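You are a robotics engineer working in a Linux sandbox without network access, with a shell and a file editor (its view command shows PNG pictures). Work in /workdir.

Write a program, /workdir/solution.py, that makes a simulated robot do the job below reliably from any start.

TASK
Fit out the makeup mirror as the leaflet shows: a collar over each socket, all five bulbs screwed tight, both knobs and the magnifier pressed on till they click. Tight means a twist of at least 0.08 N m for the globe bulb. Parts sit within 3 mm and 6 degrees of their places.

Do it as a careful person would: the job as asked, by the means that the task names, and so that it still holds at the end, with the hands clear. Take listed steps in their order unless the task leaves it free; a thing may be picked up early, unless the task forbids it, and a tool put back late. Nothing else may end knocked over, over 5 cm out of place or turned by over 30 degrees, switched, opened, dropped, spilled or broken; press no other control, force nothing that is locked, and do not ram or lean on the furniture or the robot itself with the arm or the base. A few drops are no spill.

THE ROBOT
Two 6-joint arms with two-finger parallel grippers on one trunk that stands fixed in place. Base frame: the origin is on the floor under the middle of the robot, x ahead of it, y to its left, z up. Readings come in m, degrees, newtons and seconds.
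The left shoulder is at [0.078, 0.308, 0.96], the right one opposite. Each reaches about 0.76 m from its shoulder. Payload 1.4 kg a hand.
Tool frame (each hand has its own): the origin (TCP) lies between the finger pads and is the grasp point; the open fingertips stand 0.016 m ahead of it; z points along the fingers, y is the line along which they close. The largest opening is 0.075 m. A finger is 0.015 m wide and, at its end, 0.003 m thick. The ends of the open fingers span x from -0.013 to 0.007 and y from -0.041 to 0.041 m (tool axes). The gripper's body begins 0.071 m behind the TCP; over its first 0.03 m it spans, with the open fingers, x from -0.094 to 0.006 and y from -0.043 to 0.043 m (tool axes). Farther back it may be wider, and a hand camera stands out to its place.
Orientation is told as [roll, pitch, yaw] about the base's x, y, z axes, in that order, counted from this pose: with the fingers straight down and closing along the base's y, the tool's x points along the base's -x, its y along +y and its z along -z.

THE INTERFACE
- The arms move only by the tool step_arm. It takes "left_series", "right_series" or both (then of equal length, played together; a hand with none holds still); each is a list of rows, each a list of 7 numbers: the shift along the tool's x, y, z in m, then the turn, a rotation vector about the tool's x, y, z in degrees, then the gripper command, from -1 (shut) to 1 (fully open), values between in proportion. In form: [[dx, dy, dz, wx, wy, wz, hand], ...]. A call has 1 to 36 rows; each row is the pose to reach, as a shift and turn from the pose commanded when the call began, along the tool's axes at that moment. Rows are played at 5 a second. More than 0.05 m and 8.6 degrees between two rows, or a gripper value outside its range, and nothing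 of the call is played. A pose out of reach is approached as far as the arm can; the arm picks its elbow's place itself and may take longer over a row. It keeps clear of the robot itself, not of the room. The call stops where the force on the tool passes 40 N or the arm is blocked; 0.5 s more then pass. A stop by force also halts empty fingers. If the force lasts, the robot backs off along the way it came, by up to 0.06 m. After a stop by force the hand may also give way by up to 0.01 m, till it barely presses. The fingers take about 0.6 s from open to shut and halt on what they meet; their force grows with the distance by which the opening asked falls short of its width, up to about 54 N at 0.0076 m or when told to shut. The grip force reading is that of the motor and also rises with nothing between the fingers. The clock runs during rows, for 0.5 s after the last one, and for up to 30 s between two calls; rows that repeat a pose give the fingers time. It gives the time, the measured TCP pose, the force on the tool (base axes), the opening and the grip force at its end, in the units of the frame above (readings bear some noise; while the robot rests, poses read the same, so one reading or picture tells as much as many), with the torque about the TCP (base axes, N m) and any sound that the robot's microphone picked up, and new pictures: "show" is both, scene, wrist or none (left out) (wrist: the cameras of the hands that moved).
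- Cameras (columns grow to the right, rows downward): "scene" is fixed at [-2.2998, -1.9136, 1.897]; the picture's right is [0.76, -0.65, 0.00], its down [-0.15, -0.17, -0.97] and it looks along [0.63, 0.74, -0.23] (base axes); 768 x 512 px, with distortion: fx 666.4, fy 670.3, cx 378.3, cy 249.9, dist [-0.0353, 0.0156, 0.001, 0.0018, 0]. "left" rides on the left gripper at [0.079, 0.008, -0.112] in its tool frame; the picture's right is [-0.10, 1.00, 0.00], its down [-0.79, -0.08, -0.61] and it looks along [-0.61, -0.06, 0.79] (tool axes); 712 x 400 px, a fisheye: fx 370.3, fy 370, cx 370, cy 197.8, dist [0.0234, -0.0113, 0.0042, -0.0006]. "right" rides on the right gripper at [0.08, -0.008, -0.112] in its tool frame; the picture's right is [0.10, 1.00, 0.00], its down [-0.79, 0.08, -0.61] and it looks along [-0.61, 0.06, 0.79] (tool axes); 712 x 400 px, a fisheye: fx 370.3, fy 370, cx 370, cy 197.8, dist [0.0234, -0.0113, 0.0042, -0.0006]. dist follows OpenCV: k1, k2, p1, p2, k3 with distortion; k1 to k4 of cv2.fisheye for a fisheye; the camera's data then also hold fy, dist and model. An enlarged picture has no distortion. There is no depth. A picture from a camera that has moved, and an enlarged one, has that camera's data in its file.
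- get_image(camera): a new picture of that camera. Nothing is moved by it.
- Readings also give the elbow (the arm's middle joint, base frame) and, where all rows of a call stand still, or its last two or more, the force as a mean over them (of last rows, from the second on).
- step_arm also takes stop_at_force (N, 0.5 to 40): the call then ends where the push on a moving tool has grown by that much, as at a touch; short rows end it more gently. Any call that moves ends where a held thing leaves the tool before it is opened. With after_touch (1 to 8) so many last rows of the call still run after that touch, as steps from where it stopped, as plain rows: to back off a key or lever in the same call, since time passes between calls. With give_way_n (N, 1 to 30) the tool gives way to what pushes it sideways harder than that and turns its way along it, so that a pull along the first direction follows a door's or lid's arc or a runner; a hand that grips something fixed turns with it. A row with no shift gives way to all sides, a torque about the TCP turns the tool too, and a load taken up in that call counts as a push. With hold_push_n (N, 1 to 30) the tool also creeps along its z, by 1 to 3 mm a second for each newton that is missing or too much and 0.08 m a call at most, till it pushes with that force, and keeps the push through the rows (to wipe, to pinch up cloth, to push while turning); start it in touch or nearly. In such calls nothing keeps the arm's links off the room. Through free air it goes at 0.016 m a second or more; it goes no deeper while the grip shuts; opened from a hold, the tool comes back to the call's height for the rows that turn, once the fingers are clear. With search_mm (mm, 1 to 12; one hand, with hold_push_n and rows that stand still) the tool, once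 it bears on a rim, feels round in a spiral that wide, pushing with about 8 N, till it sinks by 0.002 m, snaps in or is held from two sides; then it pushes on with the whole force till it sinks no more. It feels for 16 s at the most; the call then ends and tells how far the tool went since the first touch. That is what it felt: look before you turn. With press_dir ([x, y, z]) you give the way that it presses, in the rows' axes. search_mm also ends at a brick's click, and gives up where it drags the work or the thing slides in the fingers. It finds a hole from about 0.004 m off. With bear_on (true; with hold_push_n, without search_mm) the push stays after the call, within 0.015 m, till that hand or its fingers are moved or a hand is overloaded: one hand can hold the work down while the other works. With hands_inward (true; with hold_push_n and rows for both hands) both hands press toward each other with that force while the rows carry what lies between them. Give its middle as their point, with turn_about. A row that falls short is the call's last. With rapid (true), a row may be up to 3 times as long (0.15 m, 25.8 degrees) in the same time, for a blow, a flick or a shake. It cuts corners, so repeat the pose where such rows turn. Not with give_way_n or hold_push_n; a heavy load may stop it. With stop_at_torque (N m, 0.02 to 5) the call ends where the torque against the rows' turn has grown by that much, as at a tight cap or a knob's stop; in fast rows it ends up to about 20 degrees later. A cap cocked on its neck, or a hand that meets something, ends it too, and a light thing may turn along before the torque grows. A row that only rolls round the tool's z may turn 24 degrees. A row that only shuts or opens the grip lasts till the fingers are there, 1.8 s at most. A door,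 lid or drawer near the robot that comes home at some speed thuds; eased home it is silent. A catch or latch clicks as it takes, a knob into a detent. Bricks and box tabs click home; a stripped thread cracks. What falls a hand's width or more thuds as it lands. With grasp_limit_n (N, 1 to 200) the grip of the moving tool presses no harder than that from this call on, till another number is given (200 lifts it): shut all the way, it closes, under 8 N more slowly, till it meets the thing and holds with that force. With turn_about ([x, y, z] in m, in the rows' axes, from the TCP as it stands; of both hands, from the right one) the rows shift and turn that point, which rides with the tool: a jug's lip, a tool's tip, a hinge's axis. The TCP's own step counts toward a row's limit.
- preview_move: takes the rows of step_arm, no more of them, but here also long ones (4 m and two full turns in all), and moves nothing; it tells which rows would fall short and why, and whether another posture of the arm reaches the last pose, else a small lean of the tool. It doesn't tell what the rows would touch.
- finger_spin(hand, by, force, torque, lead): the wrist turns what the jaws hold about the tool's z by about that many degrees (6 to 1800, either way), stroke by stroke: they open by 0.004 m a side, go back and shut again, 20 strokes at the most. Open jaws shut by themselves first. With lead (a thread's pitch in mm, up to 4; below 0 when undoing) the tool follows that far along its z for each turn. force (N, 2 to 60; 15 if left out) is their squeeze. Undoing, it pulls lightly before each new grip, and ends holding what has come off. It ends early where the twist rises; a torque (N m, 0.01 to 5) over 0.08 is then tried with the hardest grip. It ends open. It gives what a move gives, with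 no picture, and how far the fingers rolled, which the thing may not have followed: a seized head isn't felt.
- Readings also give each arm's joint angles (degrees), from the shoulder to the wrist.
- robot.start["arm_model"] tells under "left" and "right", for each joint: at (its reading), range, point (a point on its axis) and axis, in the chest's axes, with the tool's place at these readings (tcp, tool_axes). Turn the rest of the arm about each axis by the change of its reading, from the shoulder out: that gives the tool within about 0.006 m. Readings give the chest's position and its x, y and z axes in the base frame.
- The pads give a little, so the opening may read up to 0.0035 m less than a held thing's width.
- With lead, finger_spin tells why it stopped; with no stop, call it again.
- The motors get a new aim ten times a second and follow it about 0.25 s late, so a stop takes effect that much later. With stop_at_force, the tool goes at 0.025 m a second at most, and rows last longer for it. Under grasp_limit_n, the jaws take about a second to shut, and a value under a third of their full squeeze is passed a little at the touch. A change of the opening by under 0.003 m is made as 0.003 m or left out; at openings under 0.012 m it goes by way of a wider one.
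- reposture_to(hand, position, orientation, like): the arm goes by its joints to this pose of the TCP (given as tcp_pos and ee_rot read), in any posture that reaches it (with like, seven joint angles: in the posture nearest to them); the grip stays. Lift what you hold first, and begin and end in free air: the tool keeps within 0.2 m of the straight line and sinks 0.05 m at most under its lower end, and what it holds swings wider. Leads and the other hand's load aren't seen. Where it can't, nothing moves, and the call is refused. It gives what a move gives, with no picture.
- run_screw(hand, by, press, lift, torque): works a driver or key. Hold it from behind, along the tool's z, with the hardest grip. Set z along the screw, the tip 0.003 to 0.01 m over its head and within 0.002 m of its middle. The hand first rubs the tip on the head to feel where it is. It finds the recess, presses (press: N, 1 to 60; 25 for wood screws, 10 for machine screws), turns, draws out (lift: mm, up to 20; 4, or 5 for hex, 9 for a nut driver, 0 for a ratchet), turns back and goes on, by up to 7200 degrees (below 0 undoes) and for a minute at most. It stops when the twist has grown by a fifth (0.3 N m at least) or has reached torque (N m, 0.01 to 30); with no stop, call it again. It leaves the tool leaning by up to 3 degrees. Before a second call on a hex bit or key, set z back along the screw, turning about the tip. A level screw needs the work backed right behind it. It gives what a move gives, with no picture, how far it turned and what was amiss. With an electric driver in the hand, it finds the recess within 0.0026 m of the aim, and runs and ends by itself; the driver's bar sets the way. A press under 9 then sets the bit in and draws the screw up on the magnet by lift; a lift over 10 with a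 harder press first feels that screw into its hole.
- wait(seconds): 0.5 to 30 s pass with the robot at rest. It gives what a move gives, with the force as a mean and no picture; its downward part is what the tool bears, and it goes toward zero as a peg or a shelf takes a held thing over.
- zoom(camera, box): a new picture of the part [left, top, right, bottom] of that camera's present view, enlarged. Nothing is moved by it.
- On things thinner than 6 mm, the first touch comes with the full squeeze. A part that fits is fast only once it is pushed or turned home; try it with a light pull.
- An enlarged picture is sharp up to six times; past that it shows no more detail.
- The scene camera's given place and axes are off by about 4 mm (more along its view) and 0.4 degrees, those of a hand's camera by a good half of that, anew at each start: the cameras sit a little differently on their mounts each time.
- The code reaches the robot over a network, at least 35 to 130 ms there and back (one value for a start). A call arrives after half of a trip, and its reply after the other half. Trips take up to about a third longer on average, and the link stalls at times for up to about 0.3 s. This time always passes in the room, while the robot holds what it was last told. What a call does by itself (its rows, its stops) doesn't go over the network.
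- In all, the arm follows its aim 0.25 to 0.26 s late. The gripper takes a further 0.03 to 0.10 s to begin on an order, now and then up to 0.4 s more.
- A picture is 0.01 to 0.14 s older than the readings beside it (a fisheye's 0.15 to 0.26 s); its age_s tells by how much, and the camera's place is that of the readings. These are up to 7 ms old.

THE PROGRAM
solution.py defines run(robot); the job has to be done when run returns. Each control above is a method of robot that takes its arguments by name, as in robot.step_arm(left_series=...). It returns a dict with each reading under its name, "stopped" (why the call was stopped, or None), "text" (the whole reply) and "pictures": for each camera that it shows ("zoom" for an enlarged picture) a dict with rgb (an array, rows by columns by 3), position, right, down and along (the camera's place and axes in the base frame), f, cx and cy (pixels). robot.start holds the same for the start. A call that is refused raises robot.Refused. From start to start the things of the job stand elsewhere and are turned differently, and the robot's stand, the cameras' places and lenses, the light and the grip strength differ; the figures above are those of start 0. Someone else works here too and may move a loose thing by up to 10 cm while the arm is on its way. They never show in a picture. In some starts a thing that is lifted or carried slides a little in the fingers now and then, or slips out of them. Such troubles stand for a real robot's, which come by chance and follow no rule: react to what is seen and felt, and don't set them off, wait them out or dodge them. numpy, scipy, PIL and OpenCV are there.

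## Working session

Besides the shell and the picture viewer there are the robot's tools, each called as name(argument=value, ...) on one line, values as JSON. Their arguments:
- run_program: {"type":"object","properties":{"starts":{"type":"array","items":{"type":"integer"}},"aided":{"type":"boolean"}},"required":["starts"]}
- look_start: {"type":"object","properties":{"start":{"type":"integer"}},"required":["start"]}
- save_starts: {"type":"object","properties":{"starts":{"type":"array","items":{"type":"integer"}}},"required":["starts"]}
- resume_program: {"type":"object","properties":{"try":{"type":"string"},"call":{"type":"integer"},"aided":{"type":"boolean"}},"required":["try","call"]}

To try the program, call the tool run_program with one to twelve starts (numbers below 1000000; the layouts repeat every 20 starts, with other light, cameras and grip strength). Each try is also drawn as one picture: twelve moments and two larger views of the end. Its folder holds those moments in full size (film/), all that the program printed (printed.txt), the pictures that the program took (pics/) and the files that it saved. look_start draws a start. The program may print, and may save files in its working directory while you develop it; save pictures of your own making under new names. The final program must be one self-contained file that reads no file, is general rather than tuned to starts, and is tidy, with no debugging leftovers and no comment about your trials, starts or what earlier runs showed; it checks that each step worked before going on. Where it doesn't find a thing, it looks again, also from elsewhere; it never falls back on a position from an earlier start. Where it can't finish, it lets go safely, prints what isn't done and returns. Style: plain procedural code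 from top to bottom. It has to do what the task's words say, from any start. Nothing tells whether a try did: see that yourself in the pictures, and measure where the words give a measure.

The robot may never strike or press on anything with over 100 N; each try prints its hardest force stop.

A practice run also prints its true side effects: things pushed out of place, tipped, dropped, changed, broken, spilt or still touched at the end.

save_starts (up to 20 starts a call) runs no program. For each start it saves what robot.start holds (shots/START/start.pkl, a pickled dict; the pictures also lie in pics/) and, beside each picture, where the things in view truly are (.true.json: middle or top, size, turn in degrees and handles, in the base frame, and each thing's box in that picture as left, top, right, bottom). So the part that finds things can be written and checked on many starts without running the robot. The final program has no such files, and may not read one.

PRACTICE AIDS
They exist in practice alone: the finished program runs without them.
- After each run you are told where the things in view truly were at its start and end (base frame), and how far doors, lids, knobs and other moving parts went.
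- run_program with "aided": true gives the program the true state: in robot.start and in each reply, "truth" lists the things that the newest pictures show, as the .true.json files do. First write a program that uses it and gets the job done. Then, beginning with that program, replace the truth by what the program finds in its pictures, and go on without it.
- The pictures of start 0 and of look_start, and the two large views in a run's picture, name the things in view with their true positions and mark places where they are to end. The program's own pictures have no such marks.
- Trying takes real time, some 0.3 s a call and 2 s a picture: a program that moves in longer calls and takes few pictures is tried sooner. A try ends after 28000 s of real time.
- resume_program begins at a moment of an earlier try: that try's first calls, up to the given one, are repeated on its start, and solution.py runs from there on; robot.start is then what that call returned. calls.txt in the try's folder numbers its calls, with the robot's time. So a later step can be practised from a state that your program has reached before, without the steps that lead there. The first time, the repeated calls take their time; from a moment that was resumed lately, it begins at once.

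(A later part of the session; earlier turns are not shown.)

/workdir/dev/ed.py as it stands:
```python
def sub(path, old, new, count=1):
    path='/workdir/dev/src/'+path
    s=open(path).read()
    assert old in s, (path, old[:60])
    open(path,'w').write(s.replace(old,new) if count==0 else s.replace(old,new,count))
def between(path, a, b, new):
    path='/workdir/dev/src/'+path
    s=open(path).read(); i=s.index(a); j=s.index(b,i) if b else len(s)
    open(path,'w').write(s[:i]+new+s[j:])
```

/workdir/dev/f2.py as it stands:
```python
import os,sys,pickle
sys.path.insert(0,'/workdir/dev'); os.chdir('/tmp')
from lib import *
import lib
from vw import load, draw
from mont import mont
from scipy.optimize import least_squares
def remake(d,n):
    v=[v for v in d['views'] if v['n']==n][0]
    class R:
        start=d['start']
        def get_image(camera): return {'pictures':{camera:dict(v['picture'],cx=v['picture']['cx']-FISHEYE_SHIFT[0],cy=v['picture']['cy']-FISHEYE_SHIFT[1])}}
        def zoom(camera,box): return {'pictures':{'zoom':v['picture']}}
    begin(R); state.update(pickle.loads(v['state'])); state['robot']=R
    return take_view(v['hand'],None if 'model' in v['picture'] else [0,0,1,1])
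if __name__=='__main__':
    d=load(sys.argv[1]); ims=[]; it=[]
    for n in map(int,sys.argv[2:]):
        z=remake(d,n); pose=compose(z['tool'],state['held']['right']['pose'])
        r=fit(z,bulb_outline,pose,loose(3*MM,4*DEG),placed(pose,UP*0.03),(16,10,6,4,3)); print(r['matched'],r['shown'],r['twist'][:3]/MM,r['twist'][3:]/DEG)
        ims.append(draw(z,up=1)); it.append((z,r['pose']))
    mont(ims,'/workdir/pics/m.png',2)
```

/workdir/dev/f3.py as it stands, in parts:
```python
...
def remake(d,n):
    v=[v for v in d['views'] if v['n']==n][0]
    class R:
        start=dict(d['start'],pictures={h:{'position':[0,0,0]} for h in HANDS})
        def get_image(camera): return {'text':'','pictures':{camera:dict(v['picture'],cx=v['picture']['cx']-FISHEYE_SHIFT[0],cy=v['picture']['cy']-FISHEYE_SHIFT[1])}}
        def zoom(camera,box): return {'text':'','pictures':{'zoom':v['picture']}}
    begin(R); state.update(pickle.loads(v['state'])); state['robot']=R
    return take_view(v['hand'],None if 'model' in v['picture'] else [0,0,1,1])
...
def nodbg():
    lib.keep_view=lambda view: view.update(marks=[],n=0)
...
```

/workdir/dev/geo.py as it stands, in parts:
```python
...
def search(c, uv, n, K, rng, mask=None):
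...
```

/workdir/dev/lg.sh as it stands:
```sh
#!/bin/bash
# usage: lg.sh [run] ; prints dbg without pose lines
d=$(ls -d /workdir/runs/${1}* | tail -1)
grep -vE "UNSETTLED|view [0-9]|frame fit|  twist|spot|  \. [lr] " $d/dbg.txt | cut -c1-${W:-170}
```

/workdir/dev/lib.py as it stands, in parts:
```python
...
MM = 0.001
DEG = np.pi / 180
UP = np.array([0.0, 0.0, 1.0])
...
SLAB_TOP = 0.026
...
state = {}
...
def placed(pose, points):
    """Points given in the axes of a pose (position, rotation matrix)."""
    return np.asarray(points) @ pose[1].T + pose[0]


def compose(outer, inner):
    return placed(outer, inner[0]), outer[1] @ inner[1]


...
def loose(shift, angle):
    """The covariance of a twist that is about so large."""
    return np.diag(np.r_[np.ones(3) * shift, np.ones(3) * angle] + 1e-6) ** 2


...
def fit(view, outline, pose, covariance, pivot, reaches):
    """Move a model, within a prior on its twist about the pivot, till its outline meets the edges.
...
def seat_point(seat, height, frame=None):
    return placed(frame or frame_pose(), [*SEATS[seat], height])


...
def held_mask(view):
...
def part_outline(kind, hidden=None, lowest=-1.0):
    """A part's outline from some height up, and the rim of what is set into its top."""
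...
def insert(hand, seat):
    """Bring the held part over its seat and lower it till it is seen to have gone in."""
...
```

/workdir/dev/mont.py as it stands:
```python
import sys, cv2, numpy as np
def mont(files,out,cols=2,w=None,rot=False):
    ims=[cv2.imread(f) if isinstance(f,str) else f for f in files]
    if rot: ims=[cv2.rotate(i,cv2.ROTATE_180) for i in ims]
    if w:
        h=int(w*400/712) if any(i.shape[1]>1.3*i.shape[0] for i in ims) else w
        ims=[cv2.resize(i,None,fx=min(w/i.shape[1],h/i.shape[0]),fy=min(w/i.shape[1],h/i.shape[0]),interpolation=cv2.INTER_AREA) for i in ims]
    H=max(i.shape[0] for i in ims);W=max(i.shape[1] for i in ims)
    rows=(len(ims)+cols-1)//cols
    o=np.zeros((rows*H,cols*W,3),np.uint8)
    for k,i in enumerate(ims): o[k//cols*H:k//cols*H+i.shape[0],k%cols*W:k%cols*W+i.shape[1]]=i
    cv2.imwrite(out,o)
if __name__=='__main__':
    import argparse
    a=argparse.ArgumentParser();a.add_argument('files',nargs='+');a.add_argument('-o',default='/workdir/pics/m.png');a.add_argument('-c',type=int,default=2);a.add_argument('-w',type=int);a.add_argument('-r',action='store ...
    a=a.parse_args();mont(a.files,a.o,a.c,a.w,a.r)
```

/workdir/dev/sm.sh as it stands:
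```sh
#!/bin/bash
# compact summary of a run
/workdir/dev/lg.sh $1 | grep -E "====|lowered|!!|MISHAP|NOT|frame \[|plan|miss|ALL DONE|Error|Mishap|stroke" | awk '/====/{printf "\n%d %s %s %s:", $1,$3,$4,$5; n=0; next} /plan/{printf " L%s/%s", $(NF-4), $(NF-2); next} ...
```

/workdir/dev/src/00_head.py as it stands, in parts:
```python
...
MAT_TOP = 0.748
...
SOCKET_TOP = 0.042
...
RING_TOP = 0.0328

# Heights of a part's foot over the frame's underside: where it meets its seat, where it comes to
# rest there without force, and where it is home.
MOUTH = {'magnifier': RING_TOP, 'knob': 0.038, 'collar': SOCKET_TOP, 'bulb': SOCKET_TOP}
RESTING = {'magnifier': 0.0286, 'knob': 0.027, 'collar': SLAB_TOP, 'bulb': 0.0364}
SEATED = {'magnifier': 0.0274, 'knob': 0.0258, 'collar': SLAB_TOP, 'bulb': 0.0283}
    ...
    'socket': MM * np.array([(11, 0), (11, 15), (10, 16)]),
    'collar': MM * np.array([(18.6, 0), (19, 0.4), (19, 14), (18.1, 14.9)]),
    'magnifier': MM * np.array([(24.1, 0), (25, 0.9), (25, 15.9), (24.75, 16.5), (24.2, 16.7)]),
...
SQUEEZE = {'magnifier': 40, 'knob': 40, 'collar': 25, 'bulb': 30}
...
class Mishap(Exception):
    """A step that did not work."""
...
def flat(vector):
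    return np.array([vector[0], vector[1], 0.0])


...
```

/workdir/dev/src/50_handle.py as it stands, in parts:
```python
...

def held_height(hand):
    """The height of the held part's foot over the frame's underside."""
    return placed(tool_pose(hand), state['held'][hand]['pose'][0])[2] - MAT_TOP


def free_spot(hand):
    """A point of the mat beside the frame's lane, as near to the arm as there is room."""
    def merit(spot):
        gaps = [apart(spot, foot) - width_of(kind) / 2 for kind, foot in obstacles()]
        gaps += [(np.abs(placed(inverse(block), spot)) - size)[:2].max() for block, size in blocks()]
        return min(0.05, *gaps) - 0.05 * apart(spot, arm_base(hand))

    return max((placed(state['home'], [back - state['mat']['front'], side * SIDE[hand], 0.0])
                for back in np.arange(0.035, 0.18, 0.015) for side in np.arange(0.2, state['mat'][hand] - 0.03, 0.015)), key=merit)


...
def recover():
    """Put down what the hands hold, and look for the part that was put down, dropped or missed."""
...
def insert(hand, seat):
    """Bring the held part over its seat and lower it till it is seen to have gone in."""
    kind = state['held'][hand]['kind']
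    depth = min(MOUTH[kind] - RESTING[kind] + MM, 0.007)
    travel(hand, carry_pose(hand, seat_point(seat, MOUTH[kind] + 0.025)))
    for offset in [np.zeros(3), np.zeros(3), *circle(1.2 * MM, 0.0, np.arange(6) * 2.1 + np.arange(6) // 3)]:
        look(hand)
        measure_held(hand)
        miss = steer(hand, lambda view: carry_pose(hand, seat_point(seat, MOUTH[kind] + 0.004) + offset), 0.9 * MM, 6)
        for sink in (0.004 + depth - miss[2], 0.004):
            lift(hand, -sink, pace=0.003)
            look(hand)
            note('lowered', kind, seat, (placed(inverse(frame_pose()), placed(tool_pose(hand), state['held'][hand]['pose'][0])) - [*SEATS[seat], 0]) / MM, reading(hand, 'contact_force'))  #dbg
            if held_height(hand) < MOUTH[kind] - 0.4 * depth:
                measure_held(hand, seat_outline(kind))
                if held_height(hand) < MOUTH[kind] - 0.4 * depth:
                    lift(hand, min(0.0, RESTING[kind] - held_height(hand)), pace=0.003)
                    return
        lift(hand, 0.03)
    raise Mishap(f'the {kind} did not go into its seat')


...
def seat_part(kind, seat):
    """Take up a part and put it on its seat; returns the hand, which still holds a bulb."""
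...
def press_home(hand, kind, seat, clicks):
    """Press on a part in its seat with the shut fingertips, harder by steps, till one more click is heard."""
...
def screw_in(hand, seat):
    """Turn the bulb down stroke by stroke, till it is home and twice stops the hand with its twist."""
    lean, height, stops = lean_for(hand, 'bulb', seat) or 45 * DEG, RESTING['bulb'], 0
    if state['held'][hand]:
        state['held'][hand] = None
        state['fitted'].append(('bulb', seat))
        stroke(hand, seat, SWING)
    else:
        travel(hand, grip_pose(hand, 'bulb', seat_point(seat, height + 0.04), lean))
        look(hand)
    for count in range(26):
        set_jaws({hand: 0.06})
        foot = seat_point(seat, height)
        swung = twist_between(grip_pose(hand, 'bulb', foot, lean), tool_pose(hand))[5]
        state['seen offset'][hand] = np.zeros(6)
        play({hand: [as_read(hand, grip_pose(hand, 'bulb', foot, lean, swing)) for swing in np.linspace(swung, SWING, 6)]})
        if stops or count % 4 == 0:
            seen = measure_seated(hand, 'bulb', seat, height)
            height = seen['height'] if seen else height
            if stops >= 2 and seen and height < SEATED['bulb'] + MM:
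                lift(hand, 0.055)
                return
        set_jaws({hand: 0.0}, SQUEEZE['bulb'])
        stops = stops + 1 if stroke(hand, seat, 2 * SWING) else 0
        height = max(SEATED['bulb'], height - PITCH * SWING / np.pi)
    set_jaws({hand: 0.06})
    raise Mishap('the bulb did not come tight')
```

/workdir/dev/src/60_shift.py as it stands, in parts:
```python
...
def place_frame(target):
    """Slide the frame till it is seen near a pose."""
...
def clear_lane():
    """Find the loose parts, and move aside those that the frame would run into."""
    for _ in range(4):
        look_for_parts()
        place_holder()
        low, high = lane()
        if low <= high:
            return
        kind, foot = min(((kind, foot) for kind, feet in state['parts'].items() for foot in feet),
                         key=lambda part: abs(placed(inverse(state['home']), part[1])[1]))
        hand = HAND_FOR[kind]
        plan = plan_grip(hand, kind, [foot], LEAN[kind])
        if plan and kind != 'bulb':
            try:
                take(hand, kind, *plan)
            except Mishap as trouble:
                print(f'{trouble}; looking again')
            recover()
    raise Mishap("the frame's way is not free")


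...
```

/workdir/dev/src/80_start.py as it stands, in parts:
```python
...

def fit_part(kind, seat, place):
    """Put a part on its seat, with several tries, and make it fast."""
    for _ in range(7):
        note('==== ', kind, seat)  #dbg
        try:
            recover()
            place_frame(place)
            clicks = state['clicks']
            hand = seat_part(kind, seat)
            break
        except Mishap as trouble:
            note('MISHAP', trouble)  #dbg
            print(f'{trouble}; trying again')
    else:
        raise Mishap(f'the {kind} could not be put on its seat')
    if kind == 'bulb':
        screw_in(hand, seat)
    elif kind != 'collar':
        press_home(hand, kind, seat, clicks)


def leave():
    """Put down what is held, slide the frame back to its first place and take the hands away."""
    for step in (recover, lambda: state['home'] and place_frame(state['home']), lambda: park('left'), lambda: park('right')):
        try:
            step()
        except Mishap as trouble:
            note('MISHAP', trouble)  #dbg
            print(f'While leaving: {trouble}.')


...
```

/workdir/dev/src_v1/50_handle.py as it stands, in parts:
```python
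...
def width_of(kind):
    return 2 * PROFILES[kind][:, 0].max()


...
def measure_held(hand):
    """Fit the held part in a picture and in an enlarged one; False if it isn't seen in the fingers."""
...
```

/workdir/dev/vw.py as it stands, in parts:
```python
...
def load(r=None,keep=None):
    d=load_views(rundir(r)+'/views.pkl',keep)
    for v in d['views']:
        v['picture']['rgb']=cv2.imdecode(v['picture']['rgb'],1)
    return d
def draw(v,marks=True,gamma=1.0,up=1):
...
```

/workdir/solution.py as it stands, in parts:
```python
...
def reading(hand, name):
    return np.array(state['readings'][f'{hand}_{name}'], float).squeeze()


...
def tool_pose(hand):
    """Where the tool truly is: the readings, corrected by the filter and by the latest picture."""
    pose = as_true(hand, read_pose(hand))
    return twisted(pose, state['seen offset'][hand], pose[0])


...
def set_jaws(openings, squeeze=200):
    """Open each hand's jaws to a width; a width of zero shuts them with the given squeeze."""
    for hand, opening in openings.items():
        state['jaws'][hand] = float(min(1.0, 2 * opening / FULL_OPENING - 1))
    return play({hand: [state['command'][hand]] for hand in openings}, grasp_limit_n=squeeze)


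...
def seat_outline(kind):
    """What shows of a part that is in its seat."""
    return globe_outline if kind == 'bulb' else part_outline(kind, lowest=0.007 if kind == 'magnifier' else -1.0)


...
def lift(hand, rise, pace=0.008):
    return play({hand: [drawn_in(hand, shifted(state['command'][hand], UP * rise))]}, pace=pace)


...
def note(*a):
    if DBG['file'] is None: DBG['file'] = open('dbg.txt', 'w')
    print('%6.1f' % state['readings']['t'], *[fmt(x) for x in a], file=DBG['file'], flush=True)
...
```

run_program(starts=[102])

```text
start 102: the program ran to its end; ended at 2257 s after 1163 calls; force stops 0; side effects: glam bulb on the floor; picture: runs/026_start102/film.png
truly, at the start (base frame, m): makeup mirror frame middle [0.639, -0.025, 0.769], turned -90.0 degrees; bulb collar middle [0.474, 0.155, 0.755], turned -90.0 degrees; bulb collar middle [0.474, 0.225, 0.755], turned -90.0 degrees; bulb collar middle [0.544, 0.225, 0.755], turned -90.0 degrees; bulb collar middle [0.475, 0.295, 0.755], turned -90.0 degrees; bulb collar middle [0.544, 0.155, 0.755], turned -90.0 degrees; globe bulb middle [0.476, -0.211, 0.784], turned -90.0 degrees; globe bulb middle [0.476, -0.275, 0.784], turned -90.0 degrees; globe bulb middle [0.476, -0.339, 0.784], turned -90.0 degrees; globe bulb middle [0.54, -0.243, 0.784], turned -90.0 degrees; globe bulb middle [0.54, -0.307, 0.784], turned -90.0 degrees; dimmer knob middle [0.473, -0.41, 0.757], turned -90.0 degrees; dimmer knob middle [0.533, -0.41, 0.757], turned -90.0 degrees; round magnifier middle [0.55, 0.305, 0.757], turned -90.0 degrees; bulb holder middle [0.508, -0.275, 0.758], turned -90.0 degrees
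truly, at the end (base frame, m): makeup mirror frame middle [0.639, -0.023, 0.769], turned -89.0 degrees; bulb collar middle [0.756, -0.022, 0.781], turned -103.0 degrees; bulb collar middle [0.69, -0.12, 0.781], turned -122.0 degrees; bulb collar middle [0.577, 0.074, 0.781], turned -114.0 degrees; bulb collar middle [0.687, 0.076, 0.781], turned -116.0 degrees; bulb collar middle [0.581, -0.122, 0.781], turned -172.0 degrees; globe bulb middle [0.688, 0.076, 0.806], turned -60.0 degrees; globe bulb middle [0.756, -0.021, 0.806], turned -62.0 degrees; globe bulb middle [0.691, -0.12, 0.806], turned -61.0 degrees; globe bulb middle [0.578, 0.074, 0.806], turned -51.0 degrees; dimmer knob middle [0.519, 0.016, 0.783], turned -35.0 degrees; dimmer knob middle [0.52, -0.064, 0.783], turned -45.0 degrees; round magnifier middle [0.588, -0.053, 0.784], turned -129.0 degrees; bulb holder middle [0.499, -0.276, 0.758], turned -90.0 degrees; red t-shirt middle [0.703, 0.564, 0.784], its own corners (two of the hem, then the upper outer ends) [[0.71, 0.47, 0.743], [0.684, 0.574, 0.742], [0.831, 0.483, 0.752], [0.643, 0.495, 0.741]], the middle of its top edge [0.734, 0.674, 0.745], 12% lying open
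Stopped: the bulb did not come tight.
Not done: bulb (near right).
```

```bash
cd /workdir; dev/sm.sh 026_start102 | cut -c1-400; grep -E "home|parts" runs/026_start102/dbg.txt | cut -c1-420; n=$(grep -n "====  bulb near right" runs/026_start102/dbg.txt | cut -d: -f1); tail -n +$n runs/026_start102/dbg.txt | grep -vE "frame fit|  twist|spot|  \. [lr] " | cut -c1-170 | head -60
```

```text
48 magnifier ring : F0.554,-0.020,0.52 L25/0mmmmmm [0.1 -0.1 28.4]m snap
154 knob left shaft: L20/0mmmmmmmm [0.3 0.2 31.4]m snap
231 knob right shaft: L20/0mmmm [0.5 0.1 32.9]m snap
315 collar top : F0.458,-0.021,0.49 L32/0mmm [0.7 -1.5 38.5]
381 collar far right: L35/0mmmmm [0.2 -0.1 37.4]
423 collar far left: L30/0mmmmmmmm [1.3 -1.4 35.5]
473 collar near right: L30/0mmmmmmm [0.8 -0.9 36.8]
520 collar near left: L30/0mmmmmm [0.7 -0.7 35.8]
564 bulb top : L37/0mmmm [-0.1 0.4 36.2] T16 T17
854 bulb far left: L35/0mmmmm [0.8 0.4 36.0] T16 T17
1145 bulb far right: L30/0mmmmmmm [0.8 0.0 36.2] T16 T17
1435 bulb near left: F0.513,-0.021,-0.2 L30/0mmmmm [0.7 -0.4 39.5] [-0.1 -0.7 37.2] T15 T16
1751 bulb near right: L30/0mmmmmmmmm [1.4 0.7 39.6] [3.1 1.3 39.2] <   !! ['heard: thud']> <MISHAP the bulb did not come tight> F0.631,-0.017,1.07 <NOT DONE cpu 77.85>
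  32.8 home [0.6311 -0.0177 0.7480] [np.float64(0.19900000000000007), np.float64(0.19900000000000007)] {'left': np.float64(0.4490000000000001), 'right': np.float64(0.4480000000000001), 'front': np.float64(0.19900000000000007)} []
  48.4 parts {'magnifier': [[0.538, 0.313]], 'knob': [[0.469, -0.404], [0.529, -0.403]], 'collar': [[0.465, 0.161], [0.464, 0.232], [0.535, 0.232], [0.463, 0.302], [0.535, 0.162]], 'bulb': [[0.471, -0.333], [0.47, -0.269], [0.47, -0.205], [0.535, -0.3], [0.534, -0.236]]}
 315.5 parts {'magnifier': [], 'knob': [], 'collar': [[0.465, 0.16], [0.464, 0.23], [0.535, 0.231], [0.464, 0.301], [0.535, 0.16]], 'bulb': [[0.47, -0.334], [0.469, -0.27], [0.469, -0.206], [0.534, -0.302], [0.533, -0.238]]}
1751.3 ====  bulb near right
1751.3 plan bulb right [0.5335 -0.3016 0.7545] lean 30 swing 0 room 10.2
1759.7 view 244 right  call 941
1759.7 miss [-7.2 -3.9 -3.9] [0.196 -0.151 -0.201]
1762.7 view 245 right  call 943
1762.7 miss [-1.6 2.2 0.6] [-0.147 -0.029 0.036]
1765.9 view 246 right  call 945
1765.9 miss [-0.345 -1.314 -0.719] [-0.1567 -0.0413 0.3303]
1768.5 view 247 right  call 947
1768.5 at grip 54 58 [2.9 0.1 0.2] [-0.084 -0.254 0.286]
1772.9 view 248 right zoom call 950
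1772.9 held bulb 65 75 twist [0.5655 0.1611 0.8033] [0.062 0.006 0.298] tries 1
1777.7 view 249 right  call 952
1777.7 view 250 right zoom call 953
1777.7 held bulb 57 75 twist [-0.276 -0.197 0.012] [-0.3442 0.6546 0.4887] tries 1
1780.7 view 251 right  call 955
1780.7 miss [0.8 -2.7 -0.6] [0.2680 -0.3112 0.1850]
1783.8 view 252 right  call 957
1783.8 miss [0.9927 -0.4976 -0.4199] [0.2181 -0.4662 0.0669]
1786.8 view 253 right  call 959
1786.8 miss [-1.159 -1.547 1.416] [0.046 -0.053 -0.151]
1790.0 view 254 right  call 961
1790.0 miss [-0.664 1.562 -1.179] [-0.228 0.162 -0.089]
1793.0 view 255 right  call 963
1793.0 miss [0.934 0.489 1.238] [-0.0032 -0.2132 0.3028]
1796.0 view 256 right  call 965
1796.0 miss [-0.407 -1.144 -0.777] [0.156 -0.012 -0.208]
1798.2 view 257 right  call 967
1798.2 lowered bulb near right [1.4 0.7 39.6] [-0.7 -0.8 3.6]
1800.0 view 258 right  call 969
1800.0 lowered bulb near right [3.1 1.3 39.2] [-1.4 -0.8 4.5]
1800.0 view 259 right zoom call 970
1800.0 held bulb 43 58 twist [-1.887 -0.843 -0.338] [-1.3 2.9 -0.2] tries 1
1805.2 stroke -34.0 T [-0.010 -0.060 0.010] F [-1.5 -1.4 3.0] g 26.6
1807.6    !! ['heard: thud']
1812.0 view 260 right  call 977
1812.0 view 261 right zoom call 978
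1812.0 seated bulb near right 6 58 0.48 -0.52 z 37.11 tilt [0.1077 0.3577] T []
1820.9 stroke -69.2 T [0.030 0.000 0.050] F [-1.600 -0.400 0.000] g 21.3
1836.4 stroke -69.5 T [-0.010 0.050 0.060] F [0.200 -0.100 0.200] g 29.3
1851.8 stroke -69.6 T [0.060 0.010 0.050] F [-2.1 -1.2 0.1] g 42.4
1867.7 stroke -69.5 T [0.030 -0.020 0.000] F [-1.700 -1.200 1.400] g 24.6
1875.0 view 262 right  call 1003
1875.0 view 263 right zoom call 1004
1875.0 seated bulb near right 7 58 0.61 0.15 z 33.03 tilt [0.233 0.069] T []
1883.8 stroke -69.2 T [0.060 0.010 0.040] F [-2.8 -1.1 0.3] g 39.2
1900.1 stroke -69.6 T [0.030 0.010 0.010] F [0.0000 0.1000 0.9000] g 17.6
1915.8 stroke -69.2 T [0.040 -0.050 0.030] F [-1.800 -1.100 -0.300] g 42.2
1931.5 stroke -69.6 T [0.000 0.000 0.020] F [-1.500 -2.000 0.400] g 42.0
1938.5 view 264 right  call 1029
1938.5 view 265 right zoom call 1030
1938.5 seated bulb near right 9 58 -0.24 0.59 z 30.63 tilt [-0.070 1.469] T []
1947.2 stroke -69.4 T [-0.020 -0.050 -0.010] F [-3.1 -1.9 -0.1] g 37.3
1962.8 stroke -69.1 T [0.010 -0.010 0.010] F [-1.800 -1.500 -0.600] g 42.3
1978.3 stroke -69.4 T [0.040 -0.020 0.040] F [-1.6 -2.2 0.8] g 41.9
1994.1 stroke -69.2 T [0.020 0.020 0.040] F [-0.700 -1.400 1.200] g 28.8
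2001.2 view 266 right  call 1055
2001.2 view 267 right zoom call 1056
2001.2 seated bulb near right 14 58 0.72 0.66 z 28.23 tilt [0.194 1.751] T []
2010.0 stroke -69.3 T [0.000 -0.040 0.010] F [0.100 -1.500 0.300] g 42.5
```

```bash
cd /workdir; python3 dev/vw.py 256 257 258 259 260 261 -r 026_start102 -c 3 -w 600; n=$(grep -n "1796.0 miss" runs/026_start102/dbg.txt | cut -d: -f1); tail -n +$n runs/026_start102/dbg.txt | grep -E "  \. r|twist|heard" | cut -c1-165 | head -14
```

```text
1798.2       . r [0.4559 -0.1290 0.8267] err [1.0 -0.0 4.6] rot [-2.0 -30.2 25.5] F [-0.7 -0.8 3.6] T [0.050 -0.010 -0.010] w 40.5 g 26 q [24.0 26.6 0.0 110.8 12.4 9
1798.2   twist [0.027 -1.886 -0.005] [-0.0662 0.1478 0.5514] offset [-0.015 1.788 0.012] frame [0.5124 -0.0234] 0.04327
1800.0       . r [0.4571 -0.1282 0.8261] err [2.2 0.8 8.0] rot [-2.0 -30.8 25.5] F [-1.4 -0.8 4.5] T [0.000 0.070 -0.010] w 40.5 g 26 q [24.0 26.6 0.0 111.1 11.4 91.
1800.0   twist [-0.149 -1.411 -0.162] [-0.0754 0.1768 0.5688] offset [0.154 1.337 0.165] frame [0.5124 -0.0234] 0.06466
1800.0 held bulb 43 58 twist [-1.887 -0.843 -0.338] [-1.3 2.9 -0.2] tries 1
1801.8       . r [0.4564 -0.1289 0.8245] err [1.5 0.1 8.9] rot [-2.0 -30.9 25.5] F [-2.6 -0.2 7.2] T [0.040 -0.060 0.000] w 40.5 g 26 q [23.9 26.6 0.0 111.7 10.8 91.
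1802.8       . r [0.4559 -0.1291 0.8247] err [10.8 4.6 11.7] rot [-2.0 -30.1 25.8] F [-1.900 -0.500 1.700] T [0.010 -0.070 -0.050] w 40.5 g 26 q [23.9 26.9 0.0 110.9
1805.2       . r [0.4550 -0.1244 0.8258] err [9.3 6.2 10.9] rot [-2.1 -31.4 -8.4] F [-1.5 -1.4 3.0] T [-0.010 -0.060 0.010] w 40.5 g 27 q [28.5 29.4 0.0 106.0 19.8 1
1806.0       . r [0.4555 -0.1241 0.8273] err [0.500 0.300 1.500] rot [-2.4 -31.5 -8.0] F [-3.3 -2.1 -1.7] T [0.040 -0.060 0.020] w 40.5 g 26 q [28.6 29.4 0.0 105.7 2
1807.6    !! ['heard: thud']
1807.6       . r [0.4563 -0.1234 0.8283] err [1.3 1.0 2.5] rot [-2.4 -31.7 -7.9] F [-0.4000 0.3000 -0.8000] T [0.070 -0.020 -0.050] w 60.5 g 0 q [28.7 29.3 0.0 105.5
1812.0       . r [0.4575 -0.1262 0.8248] err [-0.979 1.020 0.706] rot [-1.1 -28.1 59.7] F [-2.000 -0.800 -0.600] T [-0.040 -0.030 -0.050] w 60.5 g 0 q [20.7 30.4 0.0
1812.0   twist [1.0 -2.2 -0.2] [0.0383 0.1849 0.5486] offset [-0.9 2.1 0.2] frame [0.5124 -0.0235] 0.08259
1816.1       . r [0.4573 -0.1263 0.8245] err [-1.179 0.920 0.406] rot [-1.0 -28.0 59.9] F [-1.800 -0.700 0.500] T [-0.010 0.020 0.020] w 0.0 g 21 q [20.6 30.5 0.0 10
```

View /workdir/pics/m.png

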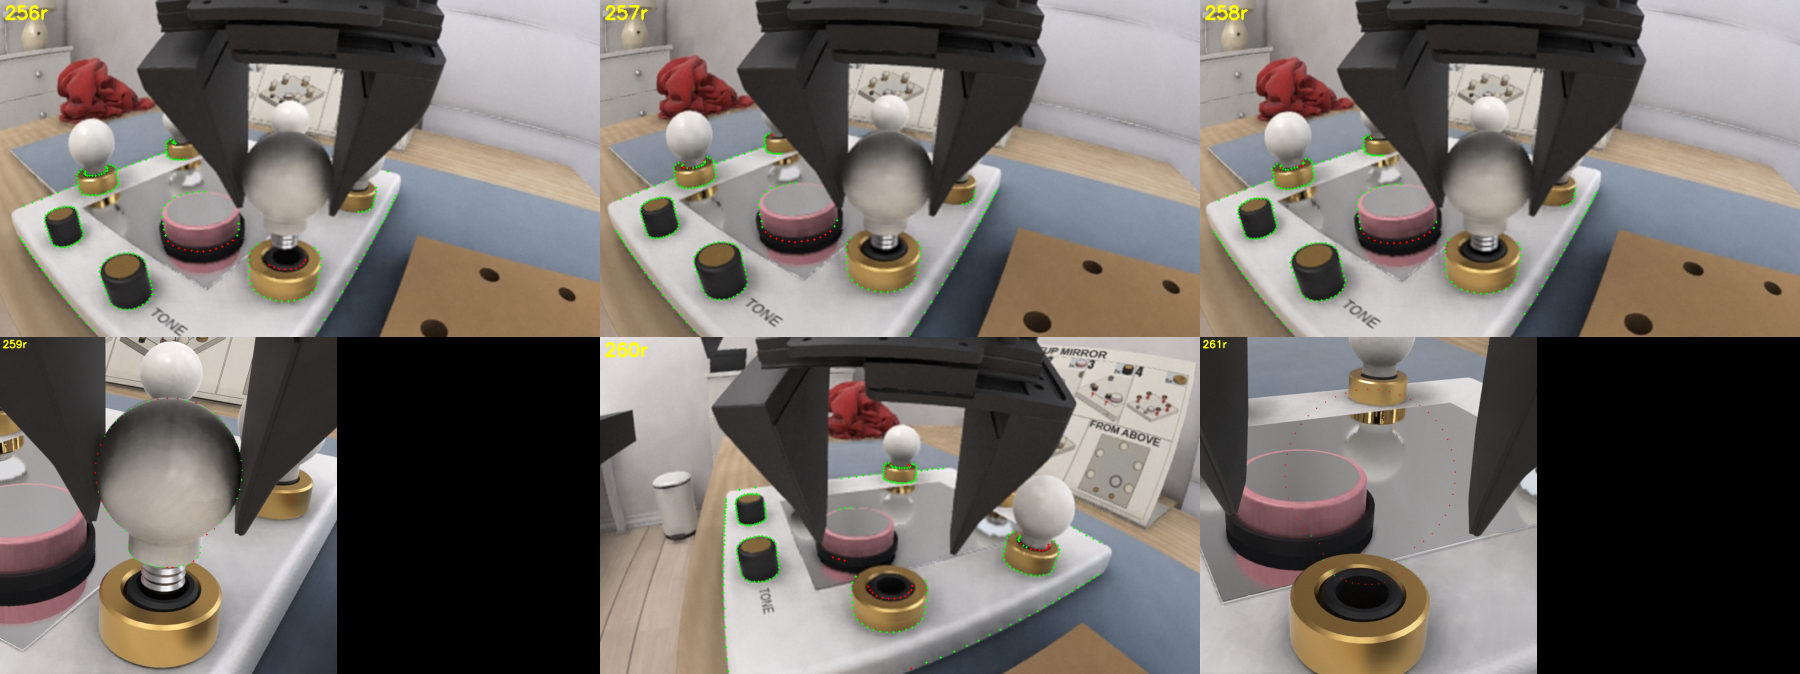

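```bash
cd /workdir; python3 - <<'EOF'
import glob,re,numpy as np,collections
S=collections.defaultdict(list)
for d in sorted(glob.glob('runs/02[1346]_*')):
    L=open(d+'/dbg.txt').read().split('\n'); seq=[];kind=None
    for l in L:
        if '====' in l or 'DONE' in l:
            if seq: S[kind].append((d[5:8]+d[14:],seat,seq))
            seq=[]
        m=re.search(r'lowered (\w+) (.*?) \[(.*?)\] \[(.*?)\]',l)
        if m: kind,seat=m[1],m[2]; v=list(map(float,m[3].split())); seq.append(v+[float(m[4].split()[2])])
        m=re.search(r'seated (\w+) .*? z ([\d.]+)',l)
        if m and seq and len(seq[-1])==4: seq[-1].append(float(m[2]))
for k,v in S.items():
    z=np.array([s[-1][2] for _,_,s in v]); first=np.array([s[0][:3] for _,_,s in v]); sz=np.array([s[-1][4] for _,_,s in v if len(s[-1])>4])
    print(k,len(v),'last z',np.percentile(z,[0,10,50,90,100]).round(1),'first xy mean',first[:,:2].mean(0).round(2),'sd',first[:,:2].std(0).round(2),'seated z',np.percentile(sz,[0,10,50,90,100]).round(1),'multi',sum(len(s)>1 for _,_,s in v))
    for r,seat,s in v:
        if len(s)>1 or (k=='bulb' and s[-1][2]>37.3): print('   ',r,seat,' '.join('(%.1f %.1f %.1f F%.0f)'%tuple(x[:4]) for x in s), s[-1][4:] )
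EOF
```

```text
magnifier 20 last z [28.4 28.4 28.6 29.  30.7] first xy mean [ 0.38 -0.38] sd [0.45 0.32] seated z [28.5 28.5 28.6 28.7 28.7] multi 4
    0211 ring (1.4 -1.3 35.6 F0) (2.6 -2.7 33.3 F1) (-3.2 3.9 32.6 F2) (-0.3 1.4 32.2 F0) (0.5 0.1 28.6 F-0) [28.64]
    0213 ring (-0.2 -0.9 31.6 F0) (0.6 -0.5 28.6 F1) [28.51]
    0230 ring (1.8 -0.6 31.9 F3) (1.8 -0.7 31.8 F4) (0.3 -0.2 29.0 F-0) [28.48]
    02416 ring (0.3 -0.1 31.2 F1) (0.5 -0.1 28.7 F4) [28.61]
knob 40 last z [27.7 29.8 31.  32.3 34.7] first xy mean [0.49 0.06] sd [0.32 0.63] seated z [26.2 26.4 26.6 26.9 27. ] multi 4
    0235 left shaft (-0.7 -3.0 37.5 F5) (-0.8 -2.9 37.5 F6) (0.3 0.2 30.9 F1) [27.01]
    02414 left shaft (1.1 0.5 35.9 F2) (0.3 0.0 27.7 F1) [26.87]
    02415 right shaft (0.3 -1.8 37.4 F4) (0.3 -1.9 37.3 F8) (0.2 0.4 31.1 F1) [26.4]
    0249 right shaft (1.2 0.9 35.4 F2) (0.7 0.4 28.3 F1) [26.46]
collar 89 last z [32.5 34.1 35.8 37.3 39.1] first xy mean [ 0.69 -0.88] sd [0.46 0.45] seated z [25.1 25.3 25.5 25.7 25.8] multi 5
    0212 top (0.8 -1.5 39.9 F1) (0.9 -1.3 33.7 F1) [25.45]
    0231 far right (1.2 -1.5 40.0 F2) (1.1 -1.5 39.9 F4) (-0.1 -0.7 35.1 F1) [25.78]
    0231 near right (1.4 -2.5 39.2 F3) (2.3 -2.7 38.4 F4) [25.43]
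    0234 far right (0.1 -1.7 39.6 F1) (-0.3 -1.1 32.5 F-0) [25.52]
    02411 top (0.4 -0.7 39.6 F0) (0.9 -0.9 36.7 F1) [25.51]
bulb 80 last z [35.7 36.  36.4 38.3 39.2] first xy mean [ 0.3  -0.22] sd [0.53 0.53] seated z [35.3 35.5 36.2 36.5 37.1] multi 9
    0212 near left (-0.3 0.4 39.6 F3) (-0.8 0.5 38.8 F3) [36.48]
    0212 near right (0.5 -0.0 39.2 F2) [36.29]
    0213 far left (1.9 0.2 38.7 F2) [36.12]
    0213 far right (0.7 -0.1 37.7 F-0) [35.45]
    0230 top (1.2 -1.8 39.8 F2) (1.3 -0.6 39.4 F3) (-0.2 -0.7 36.7 F3) [36.56]
    0230 far right (0.7 0.2 37.8 F2) [35.26]
    0230 near right (0.5 -0.1 39.9 F4) (0.3 -0.2 39.4 F6) (0.4 -0.2 36.1 F2) [36.03]
    0237 top (-0.1 0.3 37.6 F2) [36.25]
    0237 near left (0.2 -0.8 40.5 F3) (-0.3 -0.9 40.3 F2) (-1.1 -2.5 38.8 F-6) [36.32]
    02410 near left (-1.0 -1.2 37.4 F2) [36.32]
    02411 far right (0.6 0.0 38.3 F2) [35.47]
    02411 near left (-1.0 -1.2 37.5 F2) [36.45]
    02412 far left (1.2 -0.5 38.7 F1) [36.15]
    02412 near left (0.7 -0.6 39.9 F4) (0.4 -0.3 39.5 F4) (-0.0 -1.4 37.8 F-6) [36.57]
    02414 top (0.8 0.3 38.4 F2) [36.07]
    02414 near left (-0.5 -1.1 37.4 F3) [36.44]
    02415 near left (0.6 -0.2 40.2 F2) (0.6 -0.2 40.2 F5) (-0.6 -1.1 37.2 F3) [36.23]
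    02415 near right (-0.4 -0.2 38.2 F2) [36.07]
    02416 near left (0.1 0.6 40.8 F4) (0.3 0.4 40.6 F6) (-0.9 -1.8 37.6 F3) [36.37]
    0245 top (0.7 0.5 38.7 F2) [36.4]
    0245 near left (-0.3 -1.4 37.6 F3) [36.64]
    0248 near left (-1.2 -1.4 37.6 F3) [36.3]
    026102 near left (0.7 -0.4 39.5 F3) (-0.1 -0.7 37.2 F5) [36.21]
    026102 near right (1.4 0.7 39.6 F4) (3.1 1.3 39.2 F4) [37.11]
```

```bash
cd /workdir; python3 - <<'EOF'
import glob,re,numpy as np,collections
S=collections.defaultdict(list); T=collections.defaultdict(list)
for d in sorted(glob.glob('runs/02[46]_*')):
    last=None
    for l in open(d+'/dbg.txt'):
        m=re.search(r'lowered (\w+) (.*?) \[(.*?)\] \[(.*?)\]',l)
        if m: last=(m[1],m[2]),list(map(float,m[3].split())); tw=[0]*6
        m=re.search(r' held (\w+) (\d+) (\d+) twist \[(.*?)\] \[(.*?)\]',l)
        if m: tw=[*map(float,m[4].split()),*map(float,m[5].split())]
        m=re.search(r'seated (\w+) (.*?) (\d+) (\d+) (\S+) (\S+) z ([\d.]+) tilt \[(.*?)\]',l)
        if m and int(m[3])>30:
            if last: S[last[0]].append(last[1]+tw[:3]+[float(m[5]),float(m[6]),float(m[7])]); last=None
            if m[1]=='bulb': T[m[2]].append([float(m[5]),float(m[6]),*map(float,m[8].split())])
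np.set_printoptions(precision=1,suppress=True,linewidth=200)
for k,v in S.items(): v=np.array(v); print('%-26s'%str(k),len(v),'lowered',np.median(v[:,:3],0),'+twist',np.median(v[:,3:6],0),'seated',np.median(v[:,6:],0),'sd',v[:,6:].std(0))
for k,v in T.items(): print(k,np.median(v,0),np.std(v,0))
EOF
grep -E "====  bulb near left" -A75 runs/024_start8/dbg.txt | grep -E "view|held|lowered|seated" | cut -c1-140 | head -24
```

```text
('magnifier', 'ring')      11 lowered [ 0.3 -0.3 28.6] +twist [-0.2  0.2  0.2] seated [ 0.2 -0.1 28.6] sd [0.1 0.1 0.1]
('knob', 'left shaft')     11 lowered [ 0.4  0.2 31.9] +twist [-0.   0.   0.1] seated [ 0.5  0.4 26.8] sd [0.2 0.1 0.1]
('knob', 'right shaft')    11 lowered [ 0.5  0.1 31.1] +twist [-0.  -0.   0.1] seated [ 0.8  0.3 26.5] sd [0.3 0.2 0.2]
('collar', 'top')          11 lowered [ 0.8 -0.9 37. ] +twist [-0.1  0.   0. ] seated [ 0.4 -0.3 25.5] sd [0.2 0.1 0.1]
('collar', 'far right')    11 lowered [ 0.2 -0.6 35.1] +twist [-0.1  0.2  0.1] seated [ 0.5 -0.5 25.6] sd [0.3 0.4 0.1]
('collar', 'far left')     11 lowered [ 1.1 -0.7 36.2] +twist [-0.3  0.1  0.1] seated [ 0.5 -0.2 25.4] sd [0.2 0.1 0.1]
('collar', 'near right')   11 lowered [ 0.5 -1.1 35.8] +twist [-0.   0.2  0. ] seated [ 0.3 -0.5 25.4] sd [0.2 0.1 0.1]
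('collar', 'near left')    11 lowered [ 0.9 -0.7 35.4] +twist [-0.1  0.1  0. ] seated [ 0.6 -0.2 25.4] sd [0.2 0.1 0.1]
('bulb', 'top')            11 lowered [ 0.2 -0.2 36.4] +twist [-0.3 -0.2  0. ] seated [ 0.1 -0.8 36.2] sd [0.1 0.3 0.1]
('bulb', 'far left')       11 lowered [ 0.7 -0.1 36.2] +twist [-0.3  0.1  0. ] seated [ 0.4 -0.6 36.1] sd [0.1 0.3 0.1]
('bulb', 'far right')      11 lowered [ 0.6  0.  36. ] +twist [-0.5 -0.3 -0. ] seated [ 0.4  0.3 35.5] sd [0.2 0.3 0.1]
('bulb', 'near left')      11 lowered [-0.5 -1.2 37.4] +twist [-0.1  0.1 -0.1] seated [ 0.4 -0.6 36.4] sd [0.1 0.2 0.1]
('bulb', 'near right')     10 lowered [ 0.2 -0.2 36.2] +twist [-0.3 -0.3 -0.1] seated [ 0.2 -0.5 36.1] sd [0.1 0.2 0.1]
top [ 0.1 -0.8  0.   0.5] [0.1 0.3 0.2 0.3]
far left [ 0.4 -0.5  0.2  0.1] [0.1 0.2 0.1 0.3]
far right [0.4 0.1 0.2 0.8] [0.2 0.3 0.1 0.2]
near left [ 0.4 -0.6  0.2 -0.1] [0.1 0.2 0.1 0.1]
near right [ 0.1 -0.5  0.   0.3] [0.1 0.2 0.1 0.2]
1389.2 view 199 right  call 749
1392.4 view 200 right  call 751
1395.1 view 201 right  call 753
1399.7 view 202 right zoom call 756
1399.7 held bulb 67 75 twist [2.4 -0.5 1.2] [-0.5145 -0.3543 0.0261] tries 1
1406.6 view 203 right  call 758
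1406.6 view 204 right zoom call 759
1406.6 held bulb 65 75 twist [0.1014 0.4381 -0.1464] [0.069 0.026 1.307] tries 1
1409.8 view 205 right  call 761
1412.1 view 206 right  call 763
1412.1 lowered bulb near left [-1.2 -1.4 37.6] [-0.1 0.0 3.0]
1412.1 view 207 right zoom call 764
1412.1 held bulb 47 58 twist [0.023 0.094 -0.040] [0.1880 -0.1742 -0.4091] tries 1
1424.6 view 208 right  call 771
1424.6 view 209 right zoom call 772
1424.6 seated bulb near left 55 58 0.30 -0.49 z 36.30 tilt [0.211 -0.110] T ([0.462, 0.082, 0.814], 0, -82.0)
```

```bash
cd /workdir; cat > /tmp/k.py <<'EOF'
import sys; sys.path.insert(0,'/workdir/dev')
from f3 import *
import collections
nodbg(); S=collections.defaultdict(list); ims=[]
for run in ['024_start8','024_start9','024_start10','024_start11','024_start13','024_start14']:
    L=open(f'/workdir/runs/{run}/dbg.txt').read().split('\n'); it=[]
    for i,l in enumerate(L):
        m=re.search(r'lowered bulb (.*?) \[',l)
        if m and 'zoom' in L[i+1]: it.append((m[1],int(L[i+1].split()[2])))
    d=load(run,[n for _,n in it])
    for seat,n in it:
        z=remake(d,n); state['lost']=None
        p=(seat_point(seat,SLAB_TOP),np.eye(3))
        r=fit(z,lambda v,pose: part_outline('collar',held_mask(z))(v,pose)[:1],p,loose(2*MM,0.01*DEG),p[0],(8,5,3))
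        p=compose(z['tool'],state['held']['right']['pose'])
        b=fit(z,globe_outline,p,loose(3*MM,4*DEG),placed(p,UP*0.039),(8,5,3))
        S[seat].append([*(r['twist'][:3]/MM),r['matched'],*((b['pose'][0]-seat_point(seat,0))/MM),*((placed(b['pose'],UP*0.039)-seat_point(seat,0.039))/MM),b['matched']])
        if run=='024_start8': ims.append(draw(z))
np.set_printoptions(precision=1,suppress=True)
for k,v in S.items(): print('%-11s'%k,np.median(v,0))
mont(ims[1:4],'/workdir/pics/m.png',3,560)
EOF
python3 /tmp/k.py
```

```text
top         [ 0.6  0.3 -0.5 32.5 -0.  -0.3 36.4  0.3 -0.1 36.4 47. ]
far left    [ 0.3  0.4 -0.4 33.   0.4  0.1 36.2  0.8  0.1 36.2 44. ]
far right   [ 0.7  0.3 -0.9 33.  -0.  -0.3 36.1  0.6 -0.  36.1 46. ]
near left   [-0.5 -0.5  0.6 32.5 -0.7 -1.1 37.4 -0.3 -1.1 37.4 47.5]
near right  [ 0.5  0.5 -0.7 33.  -0.3 -0.6 36.   0.5 -0.  36.  45. ]
```

View /workdir/pics/m.png

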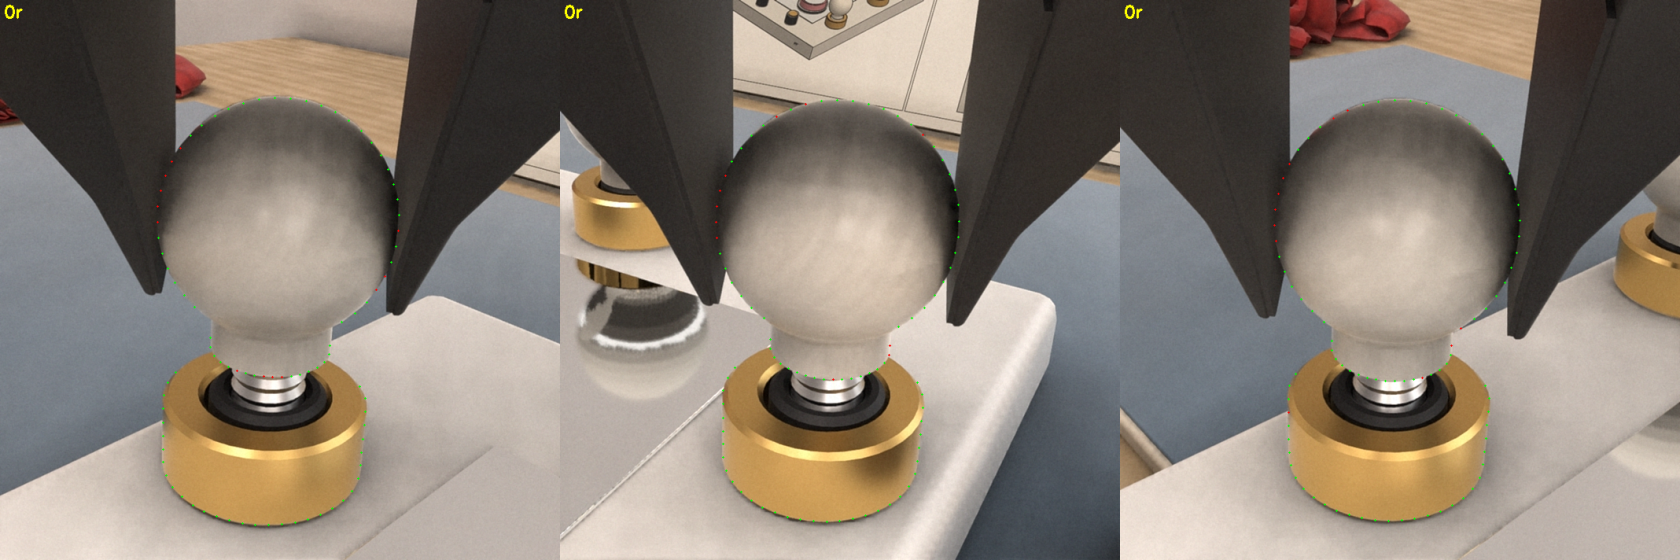

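```bash
cd /workdir; python3 - <<'EOF'
import sys; sys.path.insert(0,'/workdir/dev')
from ed import *
between('00_head.py',"# Heights of a part's foot","RESTING =","""# Heights of a part's foot over the frame's underside: where it meets its seat, below which it is no longer
# caught on the seat's rim, where it comes to rest without force, and where it is home.
MOUTH = {'magnifier': RING_TOP, 'knob': 0.038, 'collar': SOCKET_TOP, 'bulb': SOCKET_TOP}
ENTERED = {'magnifier': 0.0303, 'knob': 0.0345, 'collar': 0.038, 'bulb': 0.0376}
""")
sub('00_head.py',"'collar': MM * np.array([(18.6, 0), (19, 0.4), (19, 14), (18.1, 14.9)]),","'collar': MM * np.array([(18.5, 0), (18.9, 0.4), (18.9, 14), (18, 14.85)]),")
between('50_handle.py','def held_height','def free_spot','''def held_height(hand, seat):
    """The height of the held part's foot over a seat, drawn halfway along the line of sight towards the seat's axis."""
    foot = placed(tool_pose(hand), state['held'][hand]['pose'][0])
    sight = foot - placed(tool_pose(hand), state['camera place'][hand])
    return foot[2] - MAT_TOP + 0.5 * sight[2] * (flat(seat_point(seat, 0.0) - foot) @ sight) / (flat(sight) @ sight)


''')
sub('50_handle.py',"""            if held_height(hand) < MOUTH[kind] - 0.4 * depth:
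                measure_held(hand, seat_outline(kind))
                if held_height(hand) < MOUTH[kind] - 0.4 * depth:
                    lift(hand, min(0.0, RESTING[kind] - held_height(hand)), pace=0.003)
""","""            if held_height(hand, seat) < ENTERED[kind] + MM:
                measure_held(hand, seat_outline(kind))
                note('height', held_height(hand, seat) / MM)  #dbg
                if held_height(hand, seat) < ENTERED[kind]:
                    lift(hand, min(0.0, RESTING[kind] - held_height(hand, seat)), pace=0.003)
""")
sub('50_handle.py',"""        set_jaws({hand: 0.0}, SQUEEZE['bulb'])
        stops =""","""        set_jaws({hand: 0.0}, SQUEEZE['bulb'])
        if reading(hand, 'width') < 0.8 * width_of('bulb'):
            state['fitted'].remove(('bulb', seat))
            state['lost'] = hand, 'bulb', foot
            raise Mishap('the bulb is not in its socket')
        stops =""")
between('80_start.py','def fit_part','def leave','''def fit_part(kind, seat, place):
    """Put a part on its seat, with several tries, and make it fast."""
    for _ in range(7):
        note('==== ', kind, seat)  #dbg
        try:
            recover()
            place_frame(place)
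            clicks = state['clicks']
            hand = seat_part(kind, seat)
            if kind == 'bulb':
                screw_in(hand, seat)
            elif kind != 'collar':
                press_home(hand, kind, seat, clicks)
            return
        except Mishap as trouble:
            if (kind, seat) in state['fitted']:
                raise
            note('MISHAP', trouble)  #dbg
            print(f'Trying again: {trouble}.')
    raise Mishap(f'the {kind} could not be put on its seat')


''')
sub('60_shift.py',"print(f'{trouble}; looking again')","print(f'Looking again: {trouble}.')")
EOF
dev/build.sh m_none.py; grep -n "held_height" solution.py | wc -l; grep -n "INLAYS =" solution.py; python3 /tmp/k.py
```

```text
5
76:INLAYS = {'collar': (0.0127, 0.0149, DARK), 'magnifier': (0.022, 0.0172, -PINK), 'knob': (0.00917, 0.0184, BRASS)}
top         [ 0.1 -0.  -0.  31.  -0.  -0.3 36.4  0.3 -0.1 36.4 47. ]
far left    [-0.2 -0.   0.1 32.5  0.4  0.1 36.2  0.8  0.1 36.2 44. ]
far right   [ 0.2  0.  -0.4 33.  -0.  -0.3 36.1  0.6 -0.  36.1 46. ]
near left   [-0.9 -1.   1.1 32.5 -0.7 -1.1 37.4 -0.3 -1.1 37.4 47.5]
near right  [-0.1  0.2 -0.2 32.5 -0.3 -0.6 36.   0.5 -0.  36.  45. ]
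```

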